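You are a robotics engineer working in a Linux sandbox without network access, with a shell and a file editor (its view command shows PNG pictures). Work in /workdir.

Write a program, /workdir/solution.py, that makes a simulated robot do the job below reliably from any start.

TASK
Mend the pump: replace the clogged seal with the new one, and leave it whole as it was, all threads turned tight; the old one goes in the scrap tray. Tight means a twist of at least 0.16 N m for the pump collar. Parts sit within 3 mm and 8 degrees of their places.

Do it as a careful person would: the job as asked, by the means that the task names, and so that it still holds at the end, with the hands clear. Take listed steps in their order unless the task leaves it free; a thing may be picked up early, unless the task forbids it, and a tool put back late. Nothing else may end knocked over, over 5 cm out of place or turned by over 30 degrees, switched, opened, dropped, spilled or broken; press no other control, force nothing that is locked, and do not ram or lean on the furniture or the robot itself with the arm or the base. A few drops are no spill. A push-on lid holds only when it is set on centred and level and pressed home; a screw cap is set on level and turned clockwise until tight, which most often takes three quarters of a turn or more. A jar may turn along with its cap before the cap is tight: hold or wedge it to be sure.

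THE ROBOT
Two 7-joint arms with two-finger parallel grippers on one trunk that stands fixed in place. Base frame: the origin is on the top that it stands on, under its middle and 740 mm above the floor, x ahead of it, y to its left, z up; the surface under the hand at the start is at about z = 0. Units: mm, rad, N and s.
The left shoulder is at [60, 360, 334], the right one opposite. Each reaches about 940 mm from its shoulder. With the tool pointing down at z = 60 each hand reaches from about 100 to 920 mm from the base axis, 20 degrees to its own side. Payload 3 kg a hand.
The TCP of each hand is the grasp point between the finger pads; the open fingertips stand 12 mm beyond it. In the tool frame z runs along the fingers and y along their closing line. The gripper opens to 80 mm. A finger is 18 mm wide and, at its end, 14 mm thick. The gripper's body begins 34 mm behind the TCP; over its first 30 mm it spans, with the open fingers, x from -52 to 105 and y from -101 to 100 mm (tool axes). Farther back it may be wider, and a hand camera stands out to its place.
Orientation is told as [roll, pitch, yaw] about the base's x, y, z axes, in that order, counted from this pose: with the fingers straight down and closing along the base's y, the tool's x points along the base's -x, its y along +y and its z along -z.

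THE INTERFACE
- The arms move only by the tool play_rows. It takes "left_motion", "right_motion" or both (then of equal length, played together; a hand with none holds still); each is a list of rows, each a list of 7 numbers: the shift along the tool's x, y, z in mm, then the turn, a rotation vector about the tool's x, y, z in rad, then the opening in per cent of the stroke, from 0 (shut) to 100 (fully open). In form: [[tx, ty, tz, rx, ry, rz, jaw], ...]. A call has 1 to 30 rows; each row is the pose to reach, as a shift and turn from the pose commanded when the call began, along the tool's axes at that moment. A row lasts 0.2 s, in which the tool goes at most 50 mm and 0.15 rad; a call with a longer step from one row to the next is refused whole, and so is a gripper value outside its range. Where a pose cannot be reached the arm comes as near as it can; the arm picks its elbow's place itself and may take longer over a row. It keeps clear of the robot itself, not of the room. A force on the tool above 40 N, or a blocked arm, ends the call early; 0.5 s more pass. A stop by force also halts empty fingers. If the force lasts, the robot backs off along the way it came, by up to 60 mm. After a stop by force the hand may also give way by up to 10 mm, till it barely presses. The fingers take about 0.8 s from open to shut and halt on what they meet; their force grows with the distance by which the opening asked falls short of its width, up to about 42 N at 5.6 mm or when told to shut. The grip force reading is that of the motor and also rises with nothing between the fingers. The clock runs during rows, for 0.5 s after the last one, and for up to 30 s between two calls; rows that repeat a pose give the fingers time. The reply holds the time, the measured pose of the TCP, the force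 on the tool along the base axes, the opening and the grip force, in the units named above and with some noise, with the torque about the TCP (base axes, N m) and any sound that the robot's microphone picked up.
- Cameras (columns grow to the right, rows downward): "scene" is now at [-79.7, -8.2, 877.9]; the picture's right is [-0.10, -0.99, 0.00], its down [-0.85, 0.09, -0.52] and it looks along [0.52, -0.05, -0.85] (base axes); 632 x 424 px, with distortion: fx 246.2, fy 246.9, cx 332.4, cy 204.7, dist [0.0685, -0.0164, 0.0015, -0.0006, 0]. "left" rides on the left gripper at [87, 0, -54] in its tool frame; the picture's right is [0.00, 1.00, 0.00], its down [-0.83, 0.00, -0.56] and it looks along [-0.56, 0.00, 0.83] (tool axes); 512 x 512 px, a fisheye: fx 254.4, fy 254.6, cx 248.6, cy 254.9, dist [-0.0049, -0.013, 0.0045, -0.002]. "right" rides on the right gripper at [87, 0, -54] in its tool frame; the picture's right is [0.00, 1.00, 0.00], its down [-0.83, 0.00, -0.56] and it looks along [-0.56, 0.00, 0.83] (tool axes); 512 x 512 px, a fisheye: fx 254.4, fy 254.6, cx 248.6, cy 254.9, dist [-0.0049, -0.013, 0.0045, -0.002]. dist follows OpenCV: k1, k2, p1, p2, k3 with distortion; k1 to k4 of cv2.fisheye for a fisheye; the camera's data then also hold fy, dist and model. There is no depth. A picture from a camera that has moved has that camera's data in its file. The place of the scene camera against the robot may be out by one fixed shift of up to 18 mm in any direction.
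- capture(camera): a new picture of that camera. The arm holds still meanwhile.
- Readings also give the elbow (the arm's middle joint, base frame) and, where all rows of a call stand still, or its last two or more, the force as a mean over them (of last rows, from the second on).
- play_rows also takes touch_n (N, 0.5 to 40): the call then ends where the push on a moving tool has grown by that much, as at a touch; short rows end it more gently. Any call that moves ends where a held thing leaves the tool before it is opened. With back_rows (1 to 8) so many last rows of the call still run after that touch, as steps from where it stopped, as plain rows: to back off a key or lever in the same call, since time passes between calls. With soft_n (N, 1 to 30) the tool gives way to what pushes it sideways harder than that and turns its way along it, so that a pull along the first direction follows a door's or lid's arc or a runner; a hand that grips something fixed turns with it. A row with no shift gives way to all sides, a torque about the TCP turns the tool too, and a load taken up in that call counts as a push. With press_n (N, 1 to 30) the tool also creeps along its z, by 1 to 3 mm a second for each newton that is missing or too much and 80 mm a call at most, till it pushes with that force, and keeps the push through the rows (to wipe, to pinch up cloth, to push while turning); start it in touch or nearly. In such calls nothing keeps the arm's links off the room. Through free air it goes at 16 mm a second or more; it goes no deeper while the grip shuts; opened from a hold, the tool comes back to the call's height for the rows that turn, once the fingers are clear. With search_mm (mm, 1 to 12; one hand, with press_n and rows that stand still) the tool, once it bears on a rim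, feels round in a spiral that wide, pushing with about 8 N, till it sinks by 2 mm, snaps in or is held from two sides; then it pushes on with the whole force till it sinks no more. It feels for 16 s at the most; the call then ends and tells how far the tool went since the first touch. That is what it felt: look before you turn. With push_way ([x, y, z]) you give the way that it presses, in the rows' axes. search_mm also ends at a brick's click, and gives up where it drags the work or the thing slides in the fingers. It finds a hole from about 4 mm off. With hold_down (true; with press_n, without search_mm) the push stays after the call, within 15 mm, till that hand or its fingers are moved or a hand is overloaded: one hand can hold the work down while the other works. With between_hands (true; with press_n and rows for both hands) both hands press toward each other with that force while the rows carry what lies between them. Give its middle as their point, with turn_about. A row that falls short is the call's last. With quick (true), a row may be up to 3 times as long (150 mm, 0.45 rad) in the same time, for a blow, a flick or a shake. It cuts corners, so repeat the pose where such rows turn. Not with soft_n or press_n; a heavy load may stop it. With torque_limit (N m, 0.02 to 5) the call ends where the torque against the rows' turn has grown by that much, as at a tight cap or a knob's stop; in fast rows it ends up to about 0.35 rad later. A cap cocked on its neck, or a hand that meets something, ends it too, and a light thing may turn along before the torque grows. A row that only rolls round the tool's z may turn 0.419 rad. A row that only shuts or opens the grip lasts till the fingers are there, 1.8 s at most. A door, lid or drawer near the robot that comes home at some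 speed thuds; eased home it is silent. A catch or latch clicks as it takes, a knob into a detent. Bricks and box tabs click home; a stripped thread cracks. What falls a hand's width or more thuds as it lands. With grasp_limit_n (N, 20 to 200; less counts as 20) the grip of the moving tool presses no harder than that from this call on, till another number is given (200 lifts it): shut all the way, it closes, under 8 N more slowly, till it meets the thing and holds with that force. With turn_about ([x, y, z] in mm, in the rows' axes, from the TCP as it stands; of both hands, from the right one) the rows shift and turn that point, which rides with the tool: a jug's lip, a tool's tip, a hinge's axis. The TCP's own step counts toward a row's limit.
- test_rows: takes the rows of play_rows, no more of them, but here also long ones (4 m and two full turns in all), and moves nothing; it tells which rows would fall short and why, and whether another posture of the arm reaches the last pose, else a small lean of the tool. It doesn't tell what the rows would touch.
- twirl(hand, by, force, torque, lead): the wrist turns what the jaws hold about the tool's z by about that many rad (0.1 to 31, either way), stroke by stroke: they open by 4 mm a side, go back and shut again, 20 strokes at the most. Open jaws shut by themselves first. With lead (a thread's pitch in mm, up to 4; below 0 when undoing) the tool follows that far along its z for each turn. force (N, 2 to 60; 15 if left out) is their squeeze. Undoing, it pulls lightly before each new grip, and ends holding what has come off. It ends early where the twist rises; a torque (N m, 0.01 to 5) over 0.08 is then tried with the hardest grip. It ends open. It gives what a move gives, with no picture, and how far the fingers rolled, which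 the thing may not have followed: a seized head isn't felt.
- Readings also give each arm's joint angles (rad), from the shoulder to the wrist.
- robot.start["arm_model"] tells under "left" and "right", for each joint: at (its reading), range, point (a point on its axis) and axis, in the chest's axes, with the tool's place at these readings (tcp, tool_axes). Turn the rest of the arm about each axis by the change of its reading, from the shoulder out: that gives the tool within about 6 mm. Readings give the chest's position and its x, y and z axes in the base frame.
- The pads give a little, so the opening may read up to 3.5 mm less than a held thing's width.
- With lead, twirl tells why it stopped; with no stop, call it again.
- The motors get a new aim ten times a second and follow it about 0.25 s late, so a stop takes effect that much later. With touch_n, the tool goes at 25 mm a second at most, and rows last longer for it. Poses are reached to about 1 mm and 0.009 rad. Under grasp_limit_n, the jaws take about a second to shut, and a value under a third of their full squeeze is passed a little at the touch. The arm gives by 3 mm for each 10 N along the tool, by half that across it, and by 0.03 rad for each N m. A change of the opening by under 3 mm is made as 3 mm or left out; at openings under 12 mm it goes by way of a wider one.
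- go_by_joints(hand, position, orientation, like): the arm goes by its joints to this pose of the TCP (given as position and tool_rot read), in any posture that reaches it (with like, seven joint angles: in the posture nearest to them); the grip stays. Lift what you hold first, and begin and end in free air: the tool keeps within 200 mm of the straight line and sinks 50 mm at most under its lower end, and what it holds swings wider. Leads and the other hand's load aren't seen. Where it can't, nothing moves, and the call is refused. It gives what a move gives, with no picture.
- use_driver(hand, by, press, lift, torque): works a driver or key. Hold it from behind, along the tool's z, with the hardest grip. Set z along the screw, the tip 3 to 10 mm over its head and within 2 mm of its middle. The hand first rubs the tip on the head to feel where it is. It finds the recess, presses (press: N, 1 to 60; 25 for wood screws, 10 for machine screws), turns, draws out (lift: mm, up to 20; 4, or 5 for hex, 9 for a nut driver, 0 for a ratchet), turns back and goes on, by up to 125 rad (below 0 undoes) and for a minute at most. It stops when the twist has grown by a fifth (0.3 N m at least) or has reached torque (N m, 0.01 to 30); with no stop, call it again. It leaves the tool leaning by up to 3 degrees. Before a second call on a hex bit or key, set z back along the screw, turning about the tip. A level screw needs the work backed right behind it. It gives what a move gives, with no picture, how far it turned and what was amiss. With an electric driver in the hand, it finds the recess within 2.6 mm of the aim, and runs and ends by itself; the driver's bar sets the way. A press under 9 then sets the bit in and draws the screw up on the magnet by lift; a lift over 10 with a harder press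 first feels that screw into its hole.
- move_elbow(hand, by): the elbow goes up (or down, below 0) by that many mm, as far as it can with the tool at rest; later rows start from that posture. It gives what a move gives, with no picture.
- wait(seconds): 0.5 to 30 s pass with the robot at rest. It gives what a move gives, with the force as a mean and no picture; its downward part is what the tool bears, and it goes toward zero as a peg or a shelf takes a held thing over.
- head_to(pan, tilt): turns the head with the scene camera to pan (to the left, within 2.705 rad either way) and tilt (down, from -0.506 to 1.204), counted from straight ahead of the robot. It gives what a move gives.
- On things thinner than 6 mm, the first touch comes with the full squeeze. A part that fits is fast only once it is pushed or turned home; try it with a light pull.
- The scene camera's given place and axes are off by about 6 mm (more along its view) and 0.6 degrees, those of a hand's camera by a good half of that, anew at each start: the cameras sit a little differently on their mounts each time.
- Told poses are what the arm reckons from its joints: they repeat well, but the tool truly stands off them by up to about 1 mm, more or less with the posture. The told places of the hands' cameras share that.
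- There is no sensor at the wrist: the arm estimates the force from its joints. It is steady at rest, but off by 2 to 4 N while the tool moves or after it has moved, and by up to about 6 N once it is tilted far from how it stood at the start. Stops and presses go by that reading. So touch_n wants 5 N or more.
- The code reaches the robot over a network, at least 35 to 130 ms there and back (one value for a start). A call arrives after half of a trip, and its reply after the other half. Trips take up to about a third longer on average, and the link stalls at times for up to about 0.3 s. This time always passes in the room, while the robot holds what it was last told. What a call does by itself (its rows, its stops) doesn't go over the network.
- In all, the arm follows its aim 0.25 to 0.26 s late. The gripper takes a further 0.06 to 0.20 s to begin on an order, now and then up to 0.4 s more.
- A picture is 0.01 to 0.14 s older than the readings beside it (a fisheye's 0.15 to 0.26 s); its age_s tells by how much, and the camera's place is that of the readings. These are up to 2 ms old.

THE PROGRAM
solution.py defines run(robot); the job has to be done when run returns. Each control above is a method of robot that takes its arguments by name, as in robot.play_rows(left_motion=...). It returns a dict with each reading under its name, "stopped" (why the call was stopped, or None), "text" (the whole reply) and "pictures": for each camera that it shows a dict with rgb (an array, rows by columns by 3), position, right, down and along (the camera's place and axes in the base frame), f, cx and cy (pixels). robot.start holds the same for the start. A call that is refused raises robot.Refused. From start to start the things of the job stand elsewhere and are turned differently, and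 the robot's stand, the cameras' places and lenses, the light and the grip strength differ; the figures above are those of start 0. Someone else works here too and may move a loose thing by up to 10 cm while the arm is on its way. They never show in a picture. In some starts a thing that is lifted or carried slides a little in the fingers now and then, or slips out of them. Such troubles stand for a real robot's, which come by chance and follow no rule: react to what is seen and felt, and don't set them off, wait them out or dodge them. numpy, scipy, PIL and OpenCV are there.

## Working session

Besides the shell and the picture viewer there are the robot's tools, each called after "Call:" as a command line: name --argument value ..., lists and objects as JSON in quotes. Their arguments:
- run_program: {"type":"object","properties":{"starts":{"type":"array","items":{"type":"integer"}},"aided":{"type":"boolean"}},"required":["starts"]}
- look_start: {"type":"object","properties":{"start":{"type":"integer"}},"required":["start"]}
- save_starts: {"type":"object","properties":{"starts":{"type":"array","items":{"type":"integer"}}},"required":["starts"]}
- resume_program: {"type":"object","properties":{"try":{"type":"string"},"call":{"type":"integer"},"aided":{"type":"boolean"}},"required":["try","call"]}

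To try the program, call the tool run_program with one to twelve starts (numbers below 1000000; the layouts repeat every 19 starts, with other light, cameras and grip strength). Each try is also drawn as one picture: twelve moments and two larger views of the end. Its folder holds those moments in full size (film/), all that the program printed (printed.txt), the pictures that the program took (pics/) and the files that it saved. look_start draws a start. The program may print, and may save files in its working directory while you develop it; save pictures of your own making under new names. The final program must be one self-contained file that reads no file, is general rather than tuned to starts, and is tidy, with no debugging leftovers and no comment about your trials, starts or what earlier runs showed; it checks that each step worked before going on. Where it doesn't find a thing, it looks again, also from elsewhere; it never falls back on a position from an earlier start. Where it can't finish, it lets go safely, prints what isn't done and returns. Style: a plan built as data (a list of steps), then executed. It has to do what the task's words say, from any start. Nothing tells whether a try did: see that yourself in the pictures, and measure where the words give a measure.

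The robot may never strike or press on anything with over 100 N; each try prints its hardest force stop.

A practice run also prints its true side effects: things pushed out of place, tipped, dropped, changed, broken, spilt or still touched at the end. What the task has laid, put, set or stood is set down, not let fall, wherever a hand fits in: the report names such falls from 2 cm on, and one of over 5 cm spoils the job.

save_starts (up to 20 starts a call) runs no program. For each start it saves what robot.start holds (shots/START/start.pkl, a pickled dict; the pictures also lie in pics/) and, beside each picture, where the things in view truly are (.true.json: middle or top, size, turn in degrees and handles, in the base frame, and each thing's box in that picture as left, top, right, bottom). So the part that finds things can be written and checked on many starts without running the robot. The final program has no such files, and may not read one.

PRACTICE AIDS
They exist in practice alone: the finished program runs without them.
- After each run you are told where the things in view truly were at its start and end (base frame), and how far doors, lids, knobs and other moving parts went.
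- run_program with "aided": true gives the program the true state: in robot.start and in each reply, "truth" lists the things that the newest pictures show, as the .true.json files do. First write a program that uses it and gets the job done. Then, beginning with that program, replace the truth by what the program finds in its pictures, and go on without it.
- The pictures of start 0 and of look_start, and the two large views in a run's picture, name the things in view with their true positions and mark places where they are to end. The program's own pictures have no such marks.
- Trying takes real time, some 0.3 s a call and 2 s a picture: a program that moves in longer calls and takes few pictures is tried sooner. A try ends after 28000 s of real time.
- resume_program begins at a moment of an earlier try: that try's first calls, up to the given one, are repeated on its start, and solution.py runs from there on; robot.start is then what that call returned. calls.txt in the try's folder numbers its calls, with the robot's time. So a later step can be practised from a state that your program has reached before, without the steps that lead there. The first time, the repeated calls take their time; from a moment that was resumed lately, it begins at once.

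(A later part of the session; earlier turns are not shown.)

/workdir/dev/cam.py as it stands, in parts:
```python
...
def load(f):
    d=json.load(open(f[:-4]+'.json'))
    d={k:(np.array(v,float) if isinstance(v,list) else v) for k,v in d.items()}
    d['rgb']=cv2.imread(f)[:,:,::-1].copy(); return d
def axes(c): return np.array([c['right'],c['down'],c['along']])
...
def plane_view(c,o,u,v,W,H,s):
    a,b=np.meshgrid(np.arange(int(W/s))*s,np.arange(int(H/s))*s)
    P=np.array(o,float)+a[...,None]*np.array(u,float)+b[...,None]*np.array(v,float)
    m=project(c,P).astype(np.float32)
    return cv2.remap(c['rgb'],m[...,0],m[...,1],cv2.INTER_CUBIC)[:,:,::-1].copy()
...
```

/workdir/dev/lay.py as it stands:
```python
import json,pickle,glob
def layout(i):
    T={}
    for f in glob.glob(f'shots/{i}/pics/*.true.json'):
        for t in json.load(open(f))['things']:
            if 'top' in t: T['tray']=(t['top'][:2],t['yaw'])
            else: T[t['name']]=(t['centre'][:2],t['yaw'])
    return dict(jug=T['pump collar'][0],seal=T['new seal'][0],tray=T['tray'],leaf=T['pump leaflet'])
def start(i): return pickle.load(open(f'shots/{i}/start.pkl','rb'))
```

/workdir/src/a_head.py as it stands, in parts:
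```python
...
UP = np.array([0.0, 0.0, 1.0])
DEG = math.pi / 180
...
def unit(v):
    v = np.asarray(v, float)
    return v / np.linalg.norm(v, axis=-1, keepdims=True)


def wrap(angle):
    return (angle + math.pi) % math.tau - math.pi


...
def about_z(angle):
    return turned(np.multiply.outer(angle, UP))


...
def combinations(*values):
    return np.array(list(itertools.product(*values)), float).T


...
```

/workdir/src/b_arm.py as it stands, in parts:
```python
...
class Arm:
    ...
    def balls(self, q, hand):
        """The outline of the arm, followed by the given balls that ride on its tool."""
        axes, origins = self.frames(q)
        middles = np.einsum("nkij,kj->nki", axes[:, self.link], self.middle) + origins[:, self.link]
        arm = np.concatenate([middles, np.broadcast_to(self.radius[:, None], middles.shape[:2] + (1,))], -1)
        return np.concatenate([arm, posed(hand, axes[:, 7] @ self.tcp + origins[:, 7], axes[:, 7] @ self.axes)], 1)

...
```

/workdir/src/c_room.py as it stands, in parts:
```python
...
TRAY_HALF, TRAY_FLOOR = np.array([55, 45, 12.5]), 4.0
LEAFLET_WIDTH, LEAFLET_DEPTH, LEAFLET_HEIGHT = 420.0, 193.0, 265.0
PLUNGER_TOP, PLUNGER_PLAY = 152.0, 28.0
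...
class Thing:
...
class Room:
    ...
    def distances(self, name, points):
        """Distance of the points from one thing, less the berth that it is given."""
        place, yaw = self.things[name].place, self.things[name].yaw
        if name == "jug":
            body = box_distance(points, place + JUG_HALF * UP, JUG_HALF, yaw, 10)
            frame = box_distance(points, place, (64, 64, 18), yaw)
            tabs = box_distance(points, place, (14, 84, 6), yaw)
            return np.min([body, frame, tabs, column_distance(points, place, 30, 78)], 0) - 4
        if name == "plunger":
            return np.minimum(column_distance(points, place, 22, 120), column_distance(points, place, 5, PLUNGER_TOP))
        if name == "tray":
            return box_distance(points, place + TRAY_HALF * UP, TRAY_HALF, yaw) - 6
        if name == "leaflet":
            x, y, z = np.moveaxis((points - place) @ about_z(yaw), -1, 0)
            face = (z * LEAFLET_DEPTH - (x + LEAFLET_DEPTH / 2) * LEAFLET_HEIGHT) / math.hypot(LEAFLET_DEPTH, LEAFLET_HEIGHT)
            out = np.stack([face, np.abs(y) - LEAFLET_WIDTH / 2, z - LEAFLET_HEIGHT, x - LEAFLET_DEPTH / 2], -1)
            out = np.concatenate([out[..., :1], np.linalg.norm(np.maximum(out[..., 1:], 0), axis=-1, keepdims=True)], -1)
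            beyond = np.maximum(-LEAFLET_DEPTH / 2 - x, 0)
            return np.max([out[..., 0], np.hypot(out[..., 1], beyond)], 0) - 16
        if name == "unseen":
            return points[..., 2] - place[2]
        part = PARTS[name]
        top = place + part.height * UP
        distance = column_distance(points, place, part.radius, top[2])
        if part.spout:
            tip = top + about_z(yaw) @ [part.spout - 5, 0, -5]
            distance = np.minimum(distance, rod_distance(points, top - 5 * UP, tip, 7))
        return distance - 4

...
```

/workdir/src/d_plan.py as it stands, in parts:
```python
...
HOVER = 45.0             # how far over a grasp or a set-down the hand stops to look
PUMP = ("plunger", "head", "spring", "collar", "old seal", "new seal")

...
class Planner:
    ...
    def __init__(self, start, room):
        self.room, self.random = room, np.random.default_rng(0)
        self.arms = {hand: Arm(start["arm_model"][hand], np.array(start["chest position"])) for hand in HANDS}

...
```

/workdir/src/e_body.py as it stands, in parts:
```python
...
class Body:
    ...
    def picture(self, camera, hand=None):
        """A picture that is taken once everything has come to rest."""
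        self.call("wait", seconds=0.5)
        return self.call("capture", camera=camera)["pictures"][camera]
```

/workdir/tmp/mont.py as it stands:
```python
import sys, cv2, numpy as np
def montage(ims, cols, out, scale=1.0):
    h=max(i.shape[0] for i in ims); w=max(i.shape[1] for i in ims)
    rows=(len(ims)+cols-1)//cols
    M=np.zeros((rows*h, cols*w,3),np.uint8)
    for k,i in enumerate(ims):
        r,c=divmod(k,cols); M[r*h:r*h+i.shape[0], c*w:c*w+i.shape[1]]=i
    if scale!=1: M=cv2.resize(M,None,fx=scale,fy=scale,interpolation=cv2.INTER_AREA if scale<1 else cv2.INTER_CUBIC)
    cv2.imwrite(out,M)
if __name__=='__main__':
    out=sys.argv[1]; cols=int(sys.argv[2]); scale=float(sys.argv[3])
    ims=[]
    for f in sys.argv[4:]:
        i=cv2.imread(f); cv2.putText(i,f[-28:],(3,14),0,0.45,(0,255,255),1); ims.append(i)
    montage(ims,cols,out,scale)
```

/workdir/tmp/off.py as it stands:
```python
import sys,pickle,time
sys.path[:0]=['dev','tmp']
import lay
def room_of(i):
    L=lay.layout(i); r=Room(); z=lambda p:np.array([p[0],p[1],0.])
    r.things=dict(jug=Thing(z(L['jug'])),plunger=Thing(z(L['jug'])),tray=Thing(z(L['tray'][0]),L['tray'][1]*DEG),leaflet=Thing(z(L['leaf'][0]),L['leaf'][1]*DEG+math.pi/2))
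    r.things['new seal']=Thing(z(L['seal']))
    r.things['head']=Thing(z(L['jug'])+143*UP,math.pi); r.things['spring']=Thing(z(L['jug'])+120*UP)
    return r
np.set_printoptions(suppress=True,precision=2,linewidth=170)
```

View /workdir/tmp/m1.png

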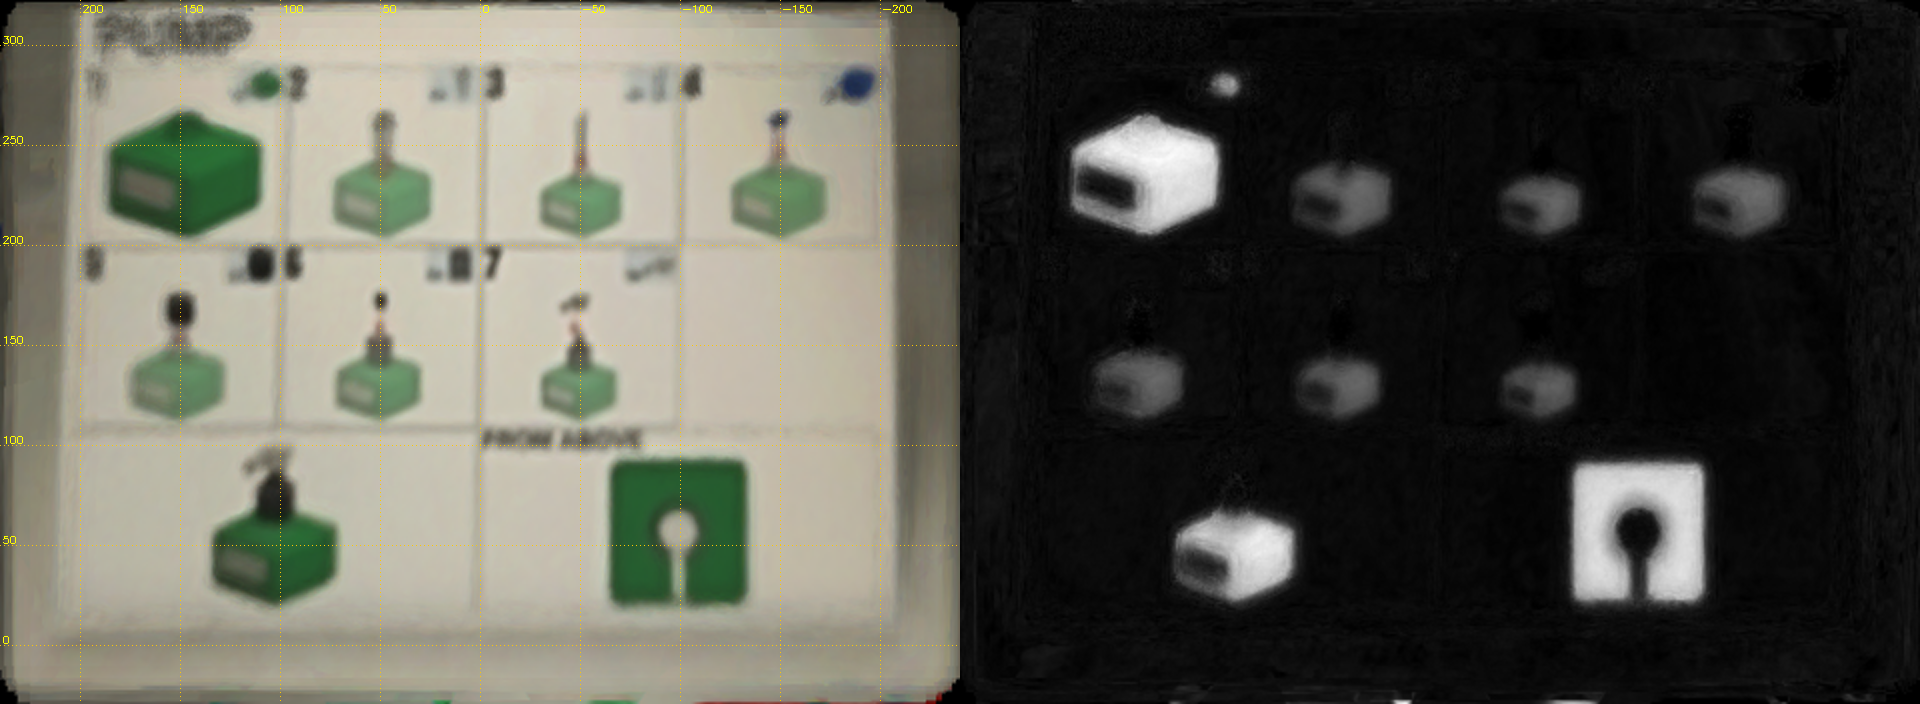

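View /workdir/tmp/m2.png

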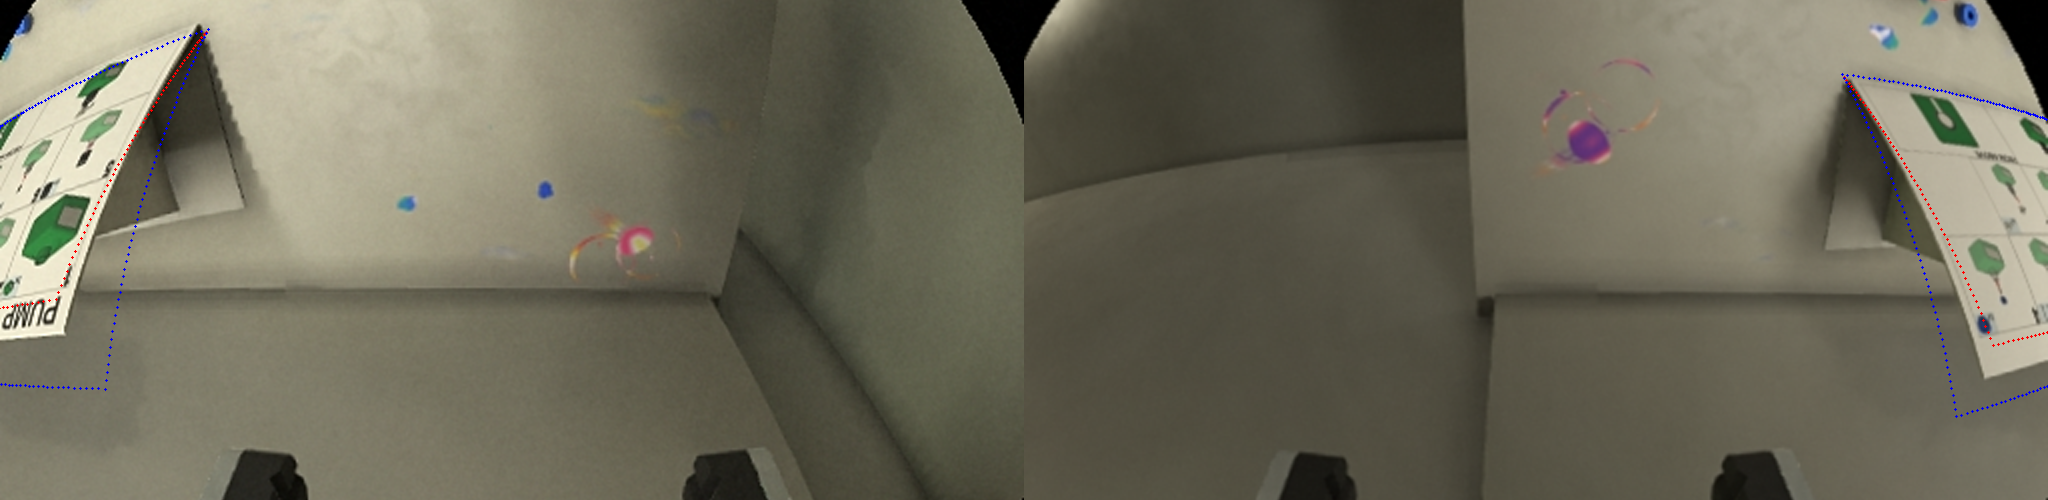

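```bash
cd /workdir; ls runs/017_start2/pics/*.png | xargs -n1 basename | tr '\n' ' '; python3 - <<'E'
import cv2,glob,sys
sys.path.insert(0,'tmp')
from mont import montage
fs=[f for f in sorted(glob.glob('runs/017_start2/pics/*right.png'))][2:6]
montage([cv2.rotate(cv2.resize(cv2.imread(f)[100:470,70:440],None,fx=2.4,fy=2.4,interpolation=cv2.INTER_CUBIC),cv2.ROTATE_180) for f in fs],2,'tmp/m1.png'); print(fs)
E
```

```text
000_left.png 000_right.png 000_scene.png 009_left.png 012_right.png 015_scene.png 020_right.png 027_right.png 065_right.png 086_right.png 120_left.png 122_right.png 124_scene.png ['runs/017_start2/pics/020_right.png', 'runs/017_start2/pics/027_right.png', 'runs/017_start2/pics/065_right.png', 'runs/017_start2/pics/086_right.png']
```

View /workdir/tmp/m1.png

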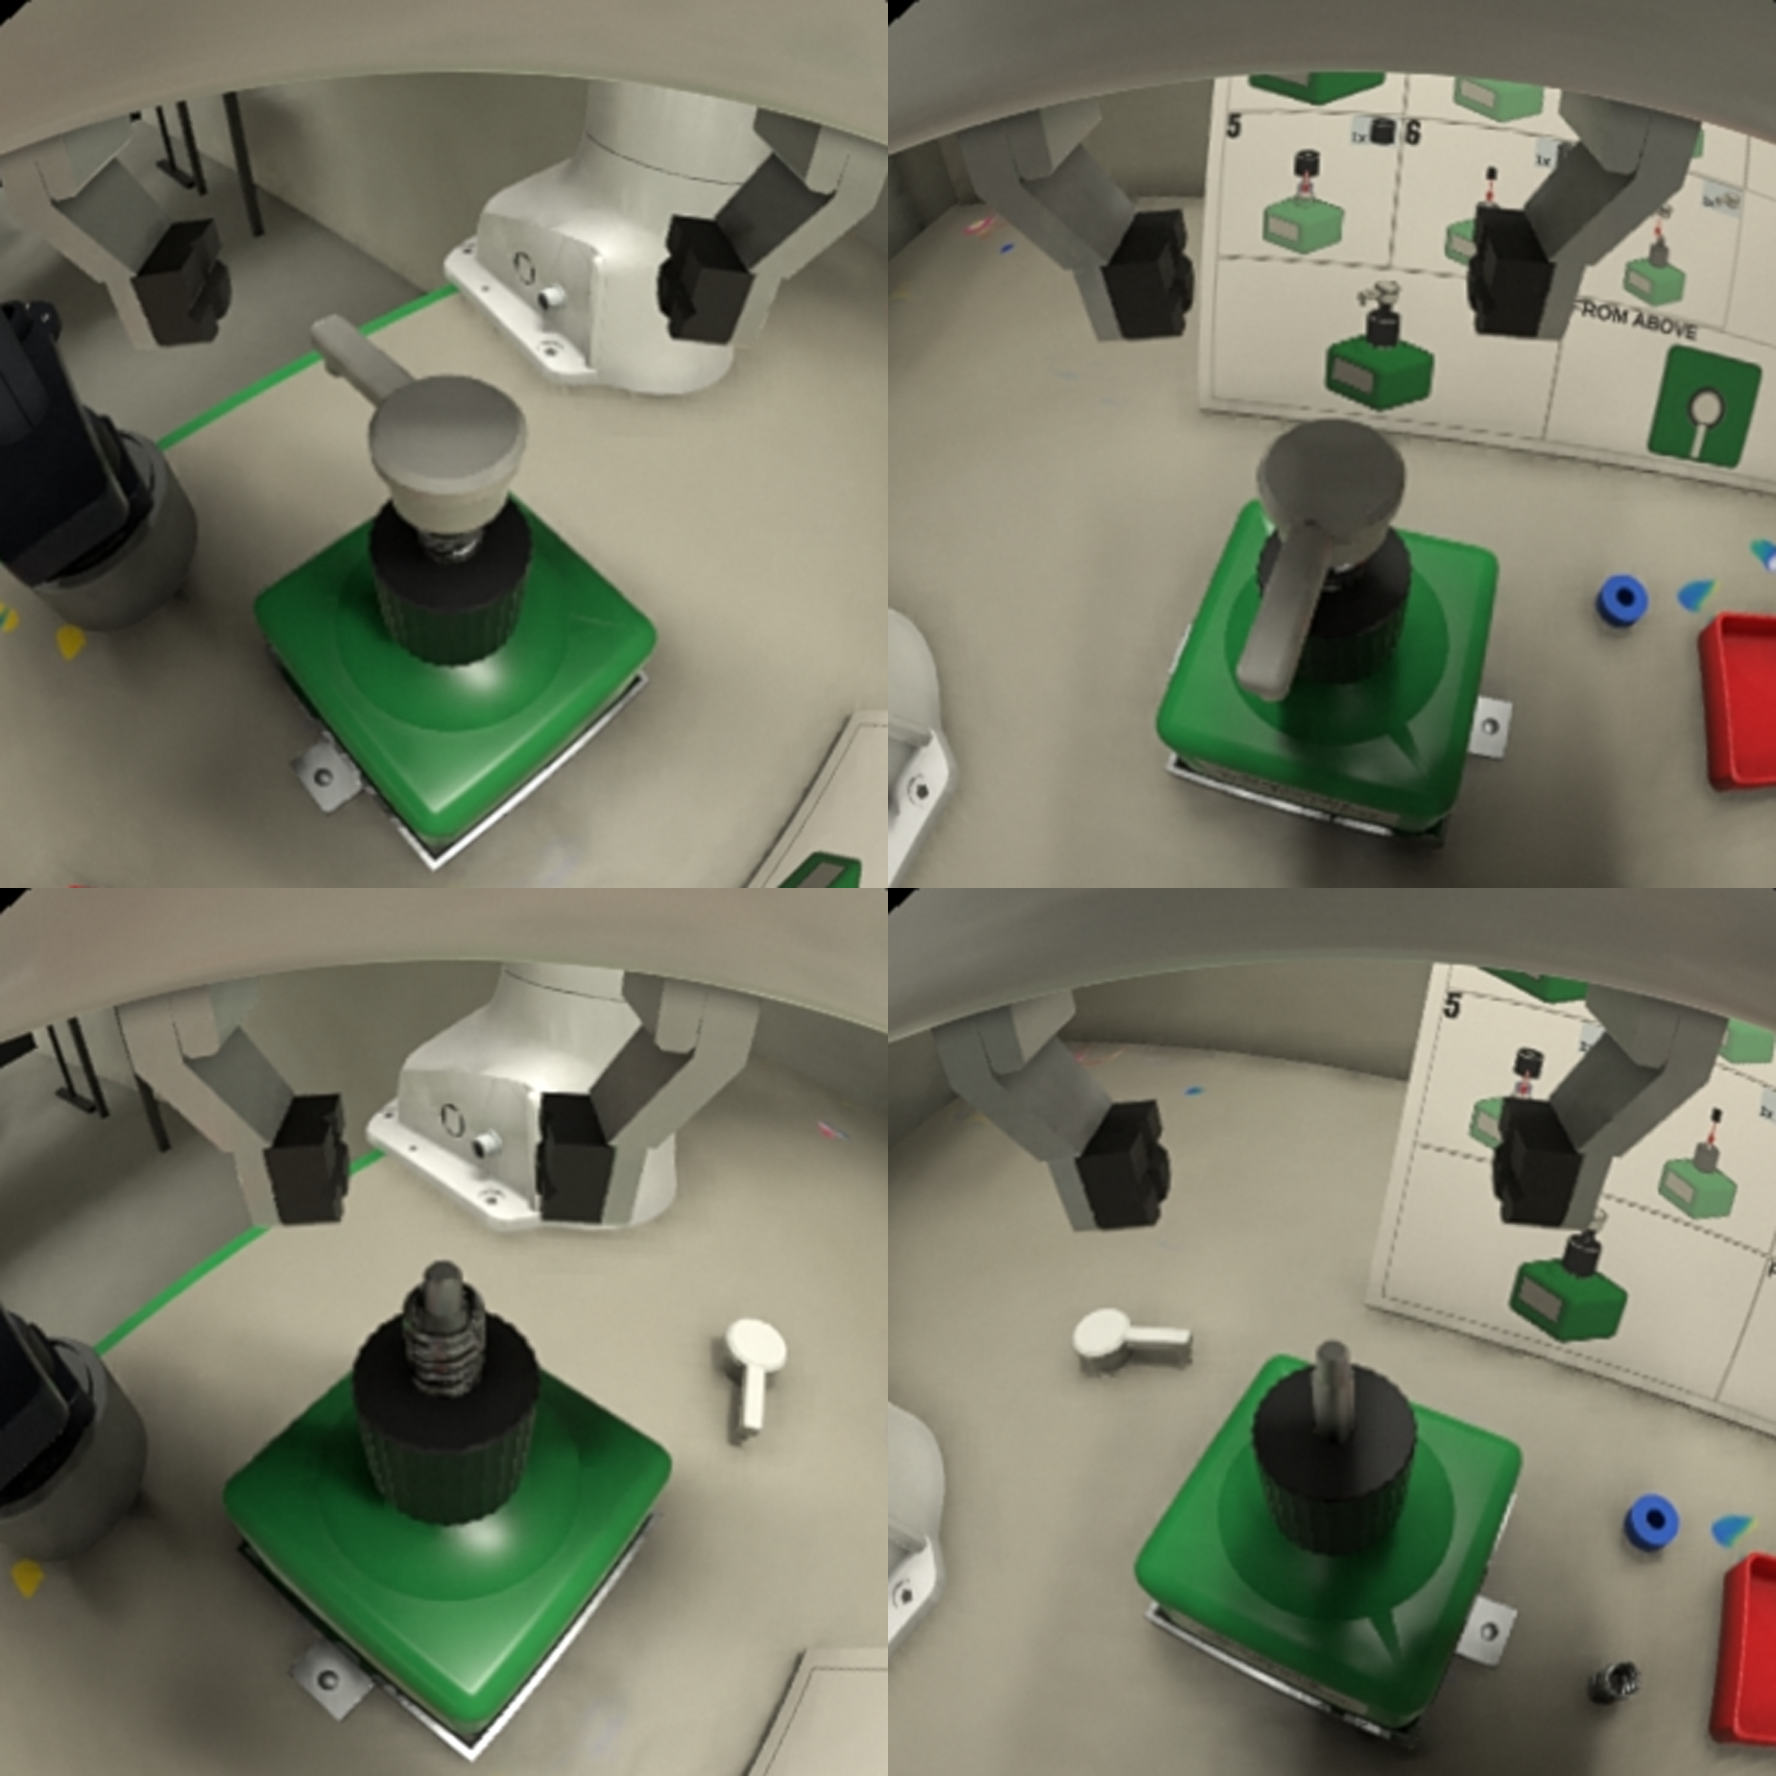

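```bash
cd /workdir; export OMP_NUM_THREADS=1; cat > tmp/v2.py <<'E'
import sys,json,numpy as np,cv2
sys.path[:0]=['dev','tmp']
import cam,lay
from mont import montage
ims=[]
for i in range(19,39):
    c=cam.load(f'shots/{i}/pics/000_scene.png'); L=lay.layout(i); p=L['seal']
    ims.append(cam.plane_view(c,[p[0]+110,p[1]+130,8],[0,-1,0],[-1,0,0],260,220,0.8))
montage(ims,5,'tmp/m1.png')
E
python3 tmp/v2.py; python3 tmp/v1.py 153 >/dev/null; python3 - <<'E'
import numpy as np,cv2
from scipy import ndimage
avg=np.load('/workdir/tmp/leaf.npy').astype(float); b,g,r=np.moveaxis(avg,-1,0); gr=(g-(r+b)/2)/(r+g+b+30); H=306
lab,n=ndimage.label(gr>0.055)
for k,sl in enumerate(ndimage.find_objects(lab)):
    m=ndimage.binary_fill_holes(lab==k+1)
    if m.sum()>200:
        v,u=ndimage.center_of_mass(m); print('y',round(240-u),'s',round(H+30-v),'w',sl[1].stop-sl[1].start,'h',sl[0].stop-sl[0].start,'area',m.sum(),'mean',gr[m].mean().round(3), 'bg',np.median(gr).round(3))
E
python3 tmp/v2.py
```

```text
y 155 s 226 w 79 h 62 area 3694 mean 0.182 bg 0.011
y 49 s 216 w 47 h 35 area 1010 mean 0.089 bg 0.011
y -154 s 215 w 46 h 33 area 948 mean 0.091 bg 0.011
y -52 s 212 w 39 h 29 area 671 mean 0.086 bg 0.011
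y 152 s 126 w 44 h 32 area 911 mean 0.086 bg 0.011
y 50 s 124 w 40 h 28 area 694 mean 0.087 bg 0.011
y -52 s 123 w 35 h 25 area 553 mean 0.083 bg 0.011
y -99 s 54 w 71 h 71 area 4255 mean 0.191 bg 0.011
y 104 s 43 w 63 h 47 area 2233 mean 0.16 bg 0.011
```

View /workdir/tmp/m1.png

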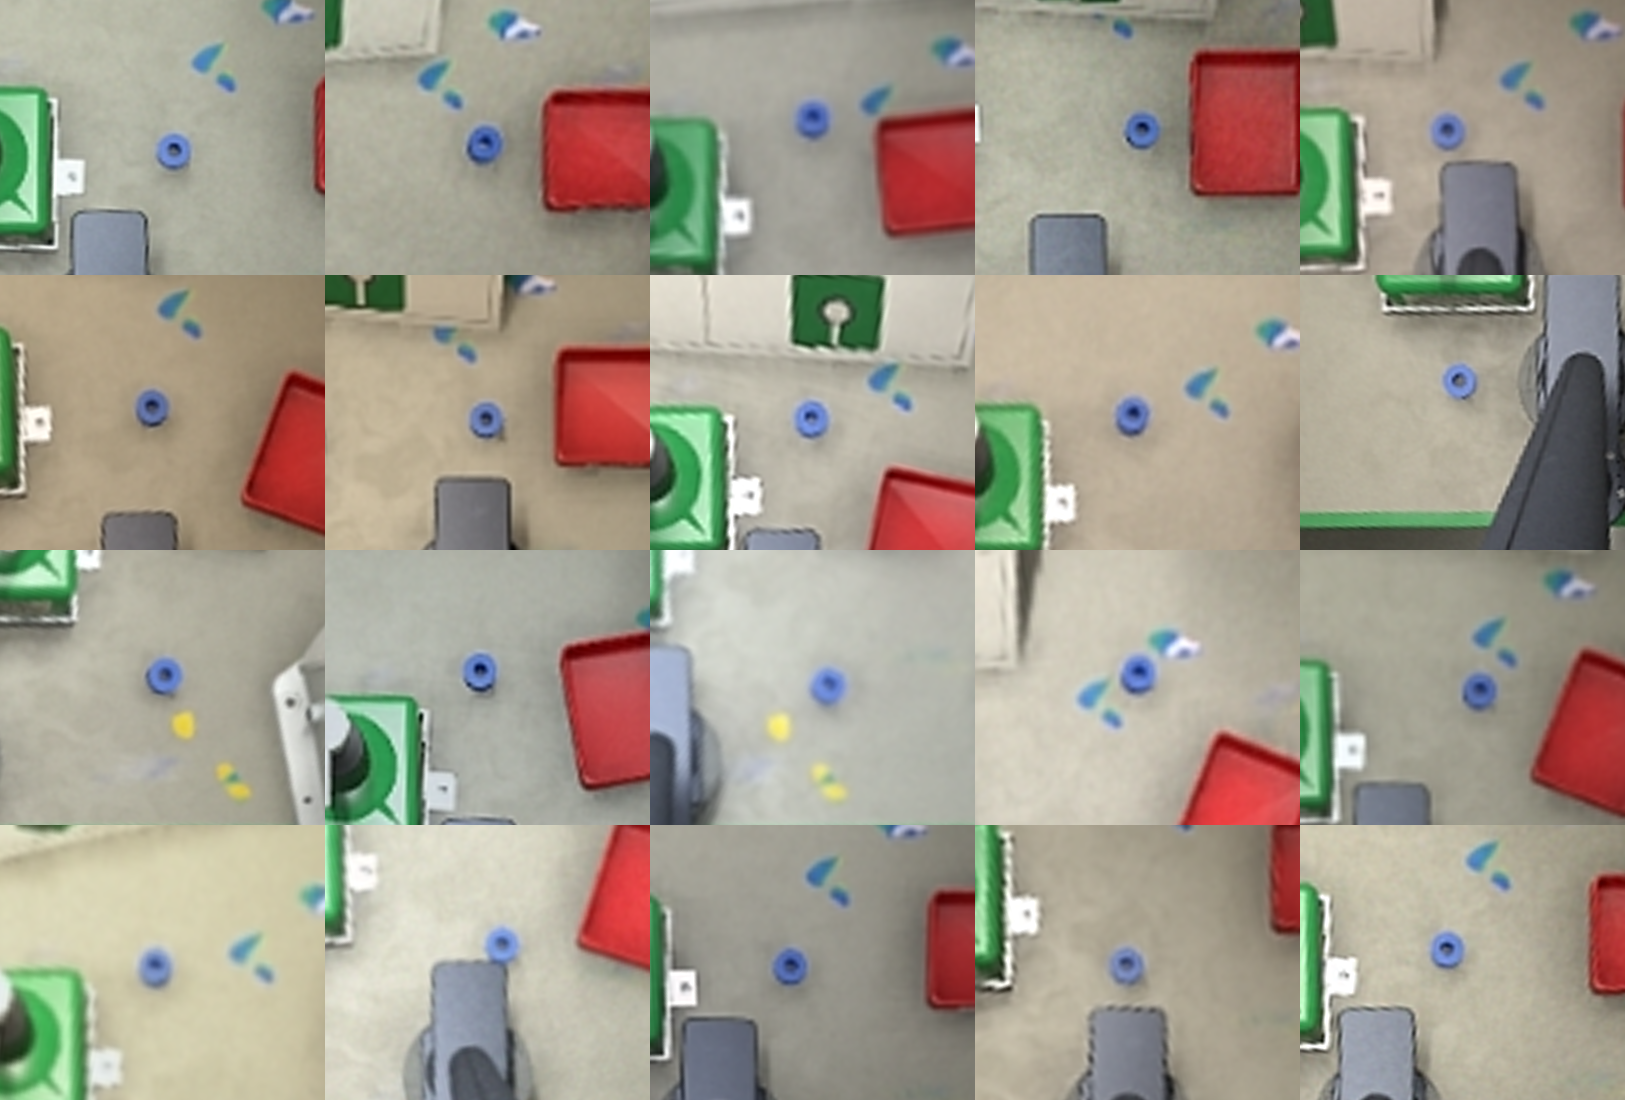

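```bash
cd /workdir; export OMP_NUM_THREADS=1; cat > src/f1_view.py <<'E'
# ------------------------------------------------------------------ pictures

class View:
    """A picture with its camera, whose told place is put right by a shift."""

    def __init__(self, picture, shift=0.0):
        self.picture, self.position = picture, np.array(picture["position"], float) + shift
        self.axes = np.array([picture[key] for key in ("right", "down", "along")], float)
        self.rgb = np.asarray(picture["rgb"], np.float32)
        self.hidden = np.zeros(self.rgb.shape[:2], np.uint8)

    def project(self, points):
        lens, k = self.picture, self.picture["dist"]
        x, y, z = np.moveaxis(((points - self.position) @ self.axes.T).astype(np.float32), -1, 0)
        if lens["model"] == "fisheye":
            off = np.hypot(x, y) + 1e-6
            angle = np.arctan2(off, z)
            square = np.minimum(angle * angle, 2)
            scale = angle / off * (1 + square * (k[0] + square * (k[1] + square * (k[2] + square * k[3]))))
            x, y = x * scale, y * scale
        else:
            x, y = x / np.maximum(z, 1), y / np.maximum(z, 1)
            square = np.minimum(x * x + y * y, 3)
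            scale = 1 + square * (k[0] + square * (k[1] + square * k[4])) + 2 * (k[2] * y + k[3] * x)
            x, y = x * scale + k[3] * square, y * scale + k[2] * square
        return np.stack([lens["f"] * x + lens["cx"], lens["fy"] * y + lens["cy"]], -1).astype(np.float32)

    def hide(self, balls):
        """Mark what lies behind the balls as hidden."""
        rays = unit(balls[:, :3] - self.position)
        across = unit(np.cross(rays, self.axes[0]))
        angles = np.arange(12)[:, None, None] * math.tau / 12
        rings = balls[:, :3] + 1.1 * balls[:, 3:] * (np.cos(angles) * across + np.sin(angles) * np.cross(rays, across))
        for ring in self.project(rings.swapaxes(0, 1)[rays @ self.axes[2] > 0.3]):
            cv2.fillConvexPoly(self.hidden, cv2.convexHull(np.clip(ring, -2000, 2000).astype(np.int32)), 1)

    def tint(self, colour):
        """For each pixel, how surely it has that colour, from 0 to 1."""
        channel, low, high = TINTS[colour]
        rgb = cv2.GaussianBlur(self.rgb, (0, 0), 0.6)
        lit = rgb[rgb.sum(-1) > 120][::5]
        rgb = rgb / np.median(lit / lit.mean(1, keepdims=True), axis=0)
        excess = (rgb[..., channel] - np.delete(rgb, channel, -1).max(-1)) / (rgb.sum(-1) + 30)
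        return np.clip((excess - low) / (high - low), 0, 1)


TINTS = {"red": (0, 0.1, 0.3), "green": (1, 0.015, 0.06), "blue": (2, 0.06, 0.2)}


def sample(layer, pixels):
    return cv2.remap(layer, pixels, None, cv2.INTER_LINEAR)


def climb(score, start, spread, rounds=9, size=120):
    """The numbers near start that score best, found by a cloud of trials that draws together; and their score."""
    random, middle, cover = np.random.default_rng(0), np.array(start, float), np.diag(np.square(spread))
    for _ in range(rounds):
        trials = random.multivariate_normal(middle, cover, size)
        best = trials[np.argsort(-score(trials))[:size // 8]]
        middle, cover = best.mean(0), (best - middle).T @ (best - middle) / len(best)
    return middle, score(middle[None])[0]


def seek(score, values, peaks=3):
    """Try every combination of the values, then climb from the best few; return the best numbers and their score."""
    trials = combinations(*values).T
    steps = np.array([value[1] - value[0] if len(value) > 1 else 1e-6 for value in values])
    scores = np.concatenate([score(chunk) for chunk in np.array_split(trials, 1 + len(trials) // 2000)])
    found = []
    for _ in range(peaks):
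        best = trials[np.argmax(scores)]
        found.append(climb(score, best, steps / 2))
        scores[(np.abs(trials - best) < 2.5 * steps).all(1)] = -np.inf
    return max(found, key=lambda peak: peak[1])


def about(middle, reach, step):
    count = round(reach / step)
    return middle + step * np.arange(-count, count + 1)


# ------------------------------------------------------------------ things as patterns of colour

@dataclass
class Pattern:
    """Points of a thing that have a colour, and points round about that do not."""
    colour: str
    inside: np.ndarray
    outside: np.ndarray
    step: float          # how finely it has to be sought
    turn: float          # how far round it has to be sought

    def scorer(self, view):
        """Scores poses (x, y, yaw): 1 where it is seen whole, 0 where it is hidden and -1 where it is missing."""
        tint, shown = view.tint(self.colour), 1.0 - view.hidden
        layers = [(points, (layer * shown).astype(np.float32)) for points, layer in ((self.inside, 2 * tint - 1), (self.outside, -1.5 * tint))]

        def score(poses):
            turn, place = about_z(poses[:, 2]).swapaxes(1, 2), poses[:, None] * [1, 1, 0]
            return sum(sample(layer, view.project(points @ turn + place)).mean(1) for points, layer in layers)
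        return score


def ring(radius, height, count):
    angles = np.arange(count) * math.tau / count
    return np.column_stack([radius * np.cos(angles), radius * np.sin(angles), np.full(count, height)])


def rim(half_x, half_y, height, count=32):
    """Points round a level rectangle."""
    points = ring(1, 0, count)
    return points / np.abs(points).max(1, keepdims=True) * [half_x, half_y, 0] + height * UP


def leaflet_pattern():
    """The green jugs that are printed on the leaflet."""
    prints = [(155, 226, 33, 24), (-99, 54, 34, 34), (104, 43, 26, 18), (49, 216, 19, 13), (-52, 212, 15, 11),
              (-154, 215, 19, 13), (152, 126, 18, 13), (50, 124, 16, 11), (-52, 123, 14, 10)]
    inside = np.vstack([rim(0.6 * wide, 0.6 * high, 0, 8) + [y, up, 0] for y, up, wide, high in prints])
    outside = np.vstack([rim(wide + 15, high + 15, 0, 12) + [y, up, 0] for y, up, wide, high in prints])
    face = np.array([[0, 1, 0], [math.sin(LEAFLET_LEAN), 0, math.cos(LEAFLET_LEAN)], [0, 0, 0]])
    foot = np.array([-LEAFLET_DEPTH / 2, 0, 0])
    return Pattern("green", foot + inside @ face, foot + outside @ face, 14, 48 * DEG)


PATTERNS = {
    "leaflet": leaflet_pattern(),
    "jug": Pattern("green", rim(48, 48, 68), np.vstack([rim(62, 62, 68), rim(76, 76, 68)]), 10, 40 * DEG),
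    "tray": Pattern("red", np.vstack([rim(50, 40, 22), rim(25, 20, 22, 8)]), rim(61, 51, 22), 12, 90 * DEG),
    "new seal": Pattern("blue", ring(10, 14, 12), ring(20, 14, 12), 5, 0),
}


def spot(view, name, near=None):
    """Seek a thing all over the table, or near a place; return it with its score."""
    pattern = PATTERNS[name]
    step = pattern.step
    xs, ys = (about(250, 320, step), about(0, 440, step)) if near is None else (about(at, 130, step) for at in near[:2])
    (x, y, yaw), score = seek(pattern.scorer(view), (xs, ys, about(0, pattern.turn, 8 * DEG)))
    return Thing(np.array([x, y, 0.0]), yaw), score


E
python3 - <<'E'
s=open('/workdir/src/c_room.py').read()
s=s.replace("LEAFLET_WIDTH, LEAFLET_DEPTH, LEAFLET_HEIGHT = 420.0, 193.0, 265.0","LEAFLET_WIDTH, LEAFLET_DEPTH, LEAFLET_HEIGHT, LEAFLET_LEAN = 420.0, 193.0, 265.0, 30 * DEG")
s=s.replace("face = (z * LEAFLET_DEPTH - (x + LEAFLET_DEPTH / 2) * LEAFLET_HEIGHT) / math.hypot(LEAFLET_DEPTH, LEAFLET_HEIGHT)","face = z * math.sin(LEAFLET_LEAN) - (x + LEAFLET_DEPTH / 2) * math.cos(LEAFLET_LEAN)")
open('/workdir/src/c_room.py','w').write(s)
E
cat > tmp/v3.py <<'E'
exec(''.join(open(f).read() for f in ('src/a_head.py','src/b_arm.py','src/c_room.py','src/d_plan.py','src/f1_view.py','tmp/off.py')))
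for i in range(int(sys.argv[1]),int(sys.argv[2])):
    s=lay.start(i); L=lay.layout(i); v=View(s['pictures']['scene']); t0=time.time(); out=''
    T={'jug':(L['jug'],0),'tray':L['tray'],'leaflet':(L['leaf'][0],L['leaf'][1]+90),'new seal':(L['seal'],0)}
    for n in T:
        th,sc=spot(v,n); e=th.place[:2]-T[n][0]
        if n=='jug': e0=e.copy(); 
        else: e-=e0
        out+=' | %s %5.1f %5.1f %5.1f s%.2f'%(n[:4],*e,wrap(2*(th.yaw-T[n][1]*DEG))/2/DEG,sc)
    print('%2d'%i,out,'%.1fs'%(time.time()-t0),flush=True)
E
python3 tmp/v3.py 0 20 > tmp/o1.txt & python3 tmp/v3.py 20 39 > tmp/o2.txt; wait; cat tmp/o1.txt tmp/o2.txt
```

```text
 0  | jug   4.2  -4.5   1.1 s0.85 | tray   0.4  -1.9   1.8 s0.94 | leaf  -0.1  -2.1   0.5 s0.75 | new   -0.5  -0.6   0.0 s0.24 1.5s
 1  | jug  -1.2 -15.3  -1.9 s0.75 | tray   0.2  -4.5   0.2 s0.96 | leaf   1.0  -4.7  -0.0 s0.71 | new    2.0  -2.8   0.0 s0.78 1.3s
 2  | jug  14.8  14.2  -3.4 s0.75 | tray   1.1   2.2   1.4 s0.97 | leaf  -1.0  -2.7   0.3 s0.67 | new    2.6   3.1   0.0 s0.77 1.3s
 3  | jug -11.9  14.5  -1.0 s0.77 | tray  -1.7  -2.1  -2.2 s0.97 | leaf   2.4  -6.7  -1.0 s0.62 | new   -0.5  -1.5  -0.0 s0.64 1.3s
 4  | jug   4.4  -0.6   0.3 s1.00 | tray  -0.3  -5.9  -0.6 s0.95 | leaf   4.1  -3.9  -0.6 s0.78 | new    2.3  -1.9  -0.0 s0.62 1.3s
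 5  | jug  21.7  -8.8   1.0 s0.72 | tray  -2.7  -3.8   0.5 s0.97 | leaf   2.4  -1.8  -0.5 s0.72 | new   -0.9  -1.2   0.0 s0.41 1.3s
 6  | jug   4.0   1.8   1.8 s0.87 | tray   3.9   2.4  -0.0 s0.90 | leaf  -3.9   1.4   0.4 s0.60 | new    3.2   2.0  -0.0 s0.40 1.3s
 7  | jug -15.5   1.3  -1.6 s0.87 | tray  -1.1  -0.5   1.4 s0.93 | leaf  -1.4  -0.1  -0.4 s0.45 | new    0.2   1.1   0.0 s0.23 1.3s
 8  | jug   2.6   9.5  -0.3 s0.76 | tray   4.0  -2.8   1.0 s0.97 | leaf   1.7  -6.6   0.4 s0.63 | new    3.8  -1.4  -0.0 s0.57 1.3s
 9  | jug   0.0  -3.6  -0.4 s0.55 | tray   2.4  -0.3  -0.2 s0.78 | leaf   1.3   0.4   0.1 s0.63 | new   -1.1   1.7  -0.0 s-0.06 1.3s
10  | jug  14.9  -3.3  -1.6 s0.74 | tray   0.3  -3.0  -0.2 s0.92 | leaf  -0.8  -5.8  -0.2 s0.71 | new    0.1  -2.3  -0.0 s0.47 1.4s
11  | jug   7.2 -14.1  -0.3 s0.83 | tray   3.2   4.7   0.7 s0.94 | leaf  -4.9   5.6   0.9 s0.57 | new    2.8   3.7  -0.0 s0.46 1.3s
12  | jug  10.4  15.2  -1.6 s0.78 | tray  -0.6  -0.2   0.3 s0.88 | leaf  -3.1  -5.6  -0.6 s0.74 | new    1.4   0.5  -0.0 s0.27 1.3s
13  | jug  -8.4  -1.4  -3.2 s0.82 | tray   0.9   4.3   0.6 s0.94 | leaf  -5.1  -2.2  -0.3 s0.70 | new    0.4   4.0  -0.0 s0.55 1.3s
14  | jug  -2.6   2.0  -0.2 s0.92 | tray   1.7  -1.2   0.8 s0.97 | leaf  -2.3   1.0   0.9 s0.71 | new    1.7   1.3   0.0 s0.34 1.2s
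15  | jug -12.0   5.8  -3.1 s0.79 | tray   0.1   0.2  -0.8 s0.96 | leaf  -0.2  -5.7  -0.1 s0.59 | new    1.1   1.2  -0.0 s0.34 1.3s
16  | jug  -6.3   3.7  -1.5 s0.82 | tray   5.1  -5.5   0.2 s0.98 | leaf   5.6  -1.0   1.6 s0.76 | new    2.7  -2.4  -0.0 s0.63 1.3s
17  | jug  -0.5 -17.1   0.6 s0.78 | tray  -0.6   3.4  -0.2 s0.91 | leaf  -5.0  -1.3  -0.7 s0.42 | new   -0.1   3.3   0.0 s0.18 1.3s
18  | jug  19.2  -1.6  -1.1 s0.72 | tray   2.9  -7.3  -0.3 s0.95 | leaf  10.1  -4.6   1.0 s0.62 | new   -0.4  -3.4  -0.0 s0.33 1.3s
19  | jug -12.4  -8.3  -0.7 s1.00 | tray   0.2   0.2   2.9 s0.96 | leaf  -3.4  -5.2   0.0 s0.78 | new   -0.0   0.1  -0.0 s0.46 1.3s
20  | jug -10.9   3.6  -3.1 s0.77 | tray   3.2   0.1   1.4 s0.99 | leaf  -0.7  -2.1   0.3 s0.61 | new    3.1   0.3  -0.0 s0.86 1.5s
21  | jug  10.1   2.2  -0.5 s0.80 | tray  -1.0  -1.8  -1.1 s0.96 | leaf  -1.8  -8.5  -0.4 s0.61 | new    1.7  -2.2   0.0 s0.50 1.3s
22  | jug  -1.0  -3.8  -0.3 s0.80 | tray   4.0   0.8   1.8 s0.96 | leaf   1.2  -2.7   0.0 s0.67 | new    4.9   0.2   0.0 s0.78 1.3s
23  | jug   0.7  10.5   0.1 s1.00 | tray   3.9  -0.6   0.7 s0.94 | leaf  -2.2  -1.8  -0.2 s0.69 | new    2.4   1.2   0.0 s0.29 1.3s
24  | jug  -1.3   5.1  -4.6 s0.82 | tray   5.2   3.6   0.5 s0.98 | leaf  -7.6   2.5   0.3 s0.64 | new    3.2   3.3   0.0 s0.80 1.3s
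25  | jug  -8.2   0.4   1.4 s0.86 | tray  -1.1  -0.1   1.1 s0.91 | leaf  -1.3  -5.9  -0.5 s0.67 | new    0.4   0.8   0.0 s0.67 1.3s
26  | jug  -8.2   0.1  -0.2 s0.99 | tray   0.9   0.1   0.2 s0.94 | leaf  -4.7  -3.6  -0.2 s0.77 | new    1.0   1.7  -0.0 s0.38 1.3s
27  | jug  -8.6   6.8  -2.3 s0.79 | tray   1.8  -3.4   0.9 s0.97 | leaf   2.2  -8.1   0.3 s0.67 | new    3.6  -2.6  -0.0 s0.71 1.3s
28  | jug  25.0  -0.3  -3.7 s0.91 | tray  -0.1   2.2   0.5 s0.82 | leaf  -5.0  -2.1  -0.3 s0.77 | new   -0.7   1.7  -0.0 s0.44 1.4s
29  | jug   6.7   0.5   0.0 s0.70 | tray   1.8  -0.4   1.0 s0.95 | leaf   1.1  -3.4  -0.4 s0.71 | new    1.4  -0.7  -0.0 s0.76 1.3s
30  | jug   9.8   6.6  -2.2 s0.76 | tray  -1.6  -1.7  -0.6 s0.93 | leaf   1.4  -4.4  -0.1 s0.67 | new   -0.8  -0.1   0.0 s0.43 1.4s
31  | jug  -4.0 -10.4   1.6 s0.75 | tray   4.6   0.3   1.0 s0.80 | leaf  -3.2   1.7   0.7 s0.63 | new    3.5  -1.1  -0.0 s0.22 1.3s
32  | jug   1.6   2.6  -0.1 s0.79 | tray   4.0  -4.9   0.9 s0.98 | leaf   2.4  -0.1   0.3 s0.69 | new    6.1  -2.1   0.0 s0.68 1.3s
33  | jug  -4.1 -12.6  -2.1 s0.95 | tray  -1.5  -0.6  -0.5 s0.98 | leaf  -4.9  -5.0   0.4 s0.69 | new   -0.3  -0.1   0.0 s0.47 1.2s
34  | jug -10.1   2.8  -1.8 s0.76 | tray   1.8   1.7   0.0 s0.93 | leaf   1.8  -0.7  -0.1 s0.48 | new    3.7   2.8   0.0 s0.17 1.2s
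35  | jug   8.3 -12.8  -1.9 s0.79 | tray   5.1   2.7   0.9 s0.98 | leaf  -2.1   2.5   0.9 s0.48 | new    2.7   2.1  -0.0 s0.19 1.3s
36  | jug  -3.5  16.2  -5.7 s0.92 | tray  -4.4   3.9   1.1 s0.94 | leaf  -5.1  -6.1  -1.8 s0.65 | new   -1.6   2.3  -0.0 s0.66 1.3s
37  | jug  -6.1   9.3  -0.8 s0.77 | tray   1.6  -1.4   0.6 s0.93 | leaf   1.2  -3.7   0.0 s0.69 | new    1.4   0.0   0.0 s0.16 1.2s
38  | jug   9.1  12.5  -3.2 s0.96 | tray  -0.4  -1.6  -1.1 s0.93 | leaf  -0.1  -3.9  -0.0 s0.81 | new   -0.4   0.6  -0.0 s0.49 1.3s
```

```bash
cd /workdir; export OMP_NUM_THREADS=1; cat > tmp/v4.py <<'E'
exec(''.join(open(f).read() for f in ('src/a_head.py','src/b_arm.py','src/c_room.py','src/d_plan.py','src/f1_view.py','tmp/off.py')))
V=[(View(lay.start(i)['pictures']['scene']),lay.layout(i)) for i in range(39)]
for lo,hi,ri,ro in [(0.06,0.2,10,20),(0.04,0.14,10,20),(0.03,0.11,10,21),(0.04,0.12,11,21),(0.05,0.12,10,21)]:
    TINTS['blue']=(2,lo,hi); P=Pattern("blue", ring(ri, 12, 12), ring(ro, 12, 12), 5, 0); A=[]
    for v,L in V:
        sc=P.scorer(v); tr=combinations(about(250,320,4),about(0,600,4),[0]).T
        s=np.concatenate([sc(c) for c in np.array_split(tr,30)]); near=np.linalg.norm(tr[:,:2]-L['seal'],axis=1)<32
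        A.append((s[near].max(),s[~near].max()))
    A=np.array(A); print(lo,hi,ri,ro,'true min',np.sort(A[:,0])[:4],'false max',np.sort(A[:,1])[-4:],'margin',np.sort(A[:,0]-A[:,1])[:4])
E
python3 tmp/v4.py
```

```text
0.06 0.2 10 20 true min [-0.11  0.11  0.13  0.13] false max [0. 0. 0. 0.] margin [0.31 0.38 0.4  0.48]
0.04 0.14 10 20 true min [0.62 0.78 0.79 0.79] false max [0.33 0.33 0.34 0.37] margin [0.5  0.56 0.59 0.62]
0.03 0.11 10 21 true min [0.87 0.89 0.92 0.93] false max [0.68 0.69 0.73 0.73] margin [0.19 0.24 0.27 0.3 ]
0.04 0.12 11 21 true min [0.67 0.78 0.79 0.79] false max [0.36 0.36 0.38 0.46] margin [0.42 0.43 0.58 0.59]
0.05 0.12 10 21 true min [0.79 0.89 0.89 0.9 ] false max [0.45 0.46 0.56 0.57] margin [0.39 0.44 0.44 0.52]
```

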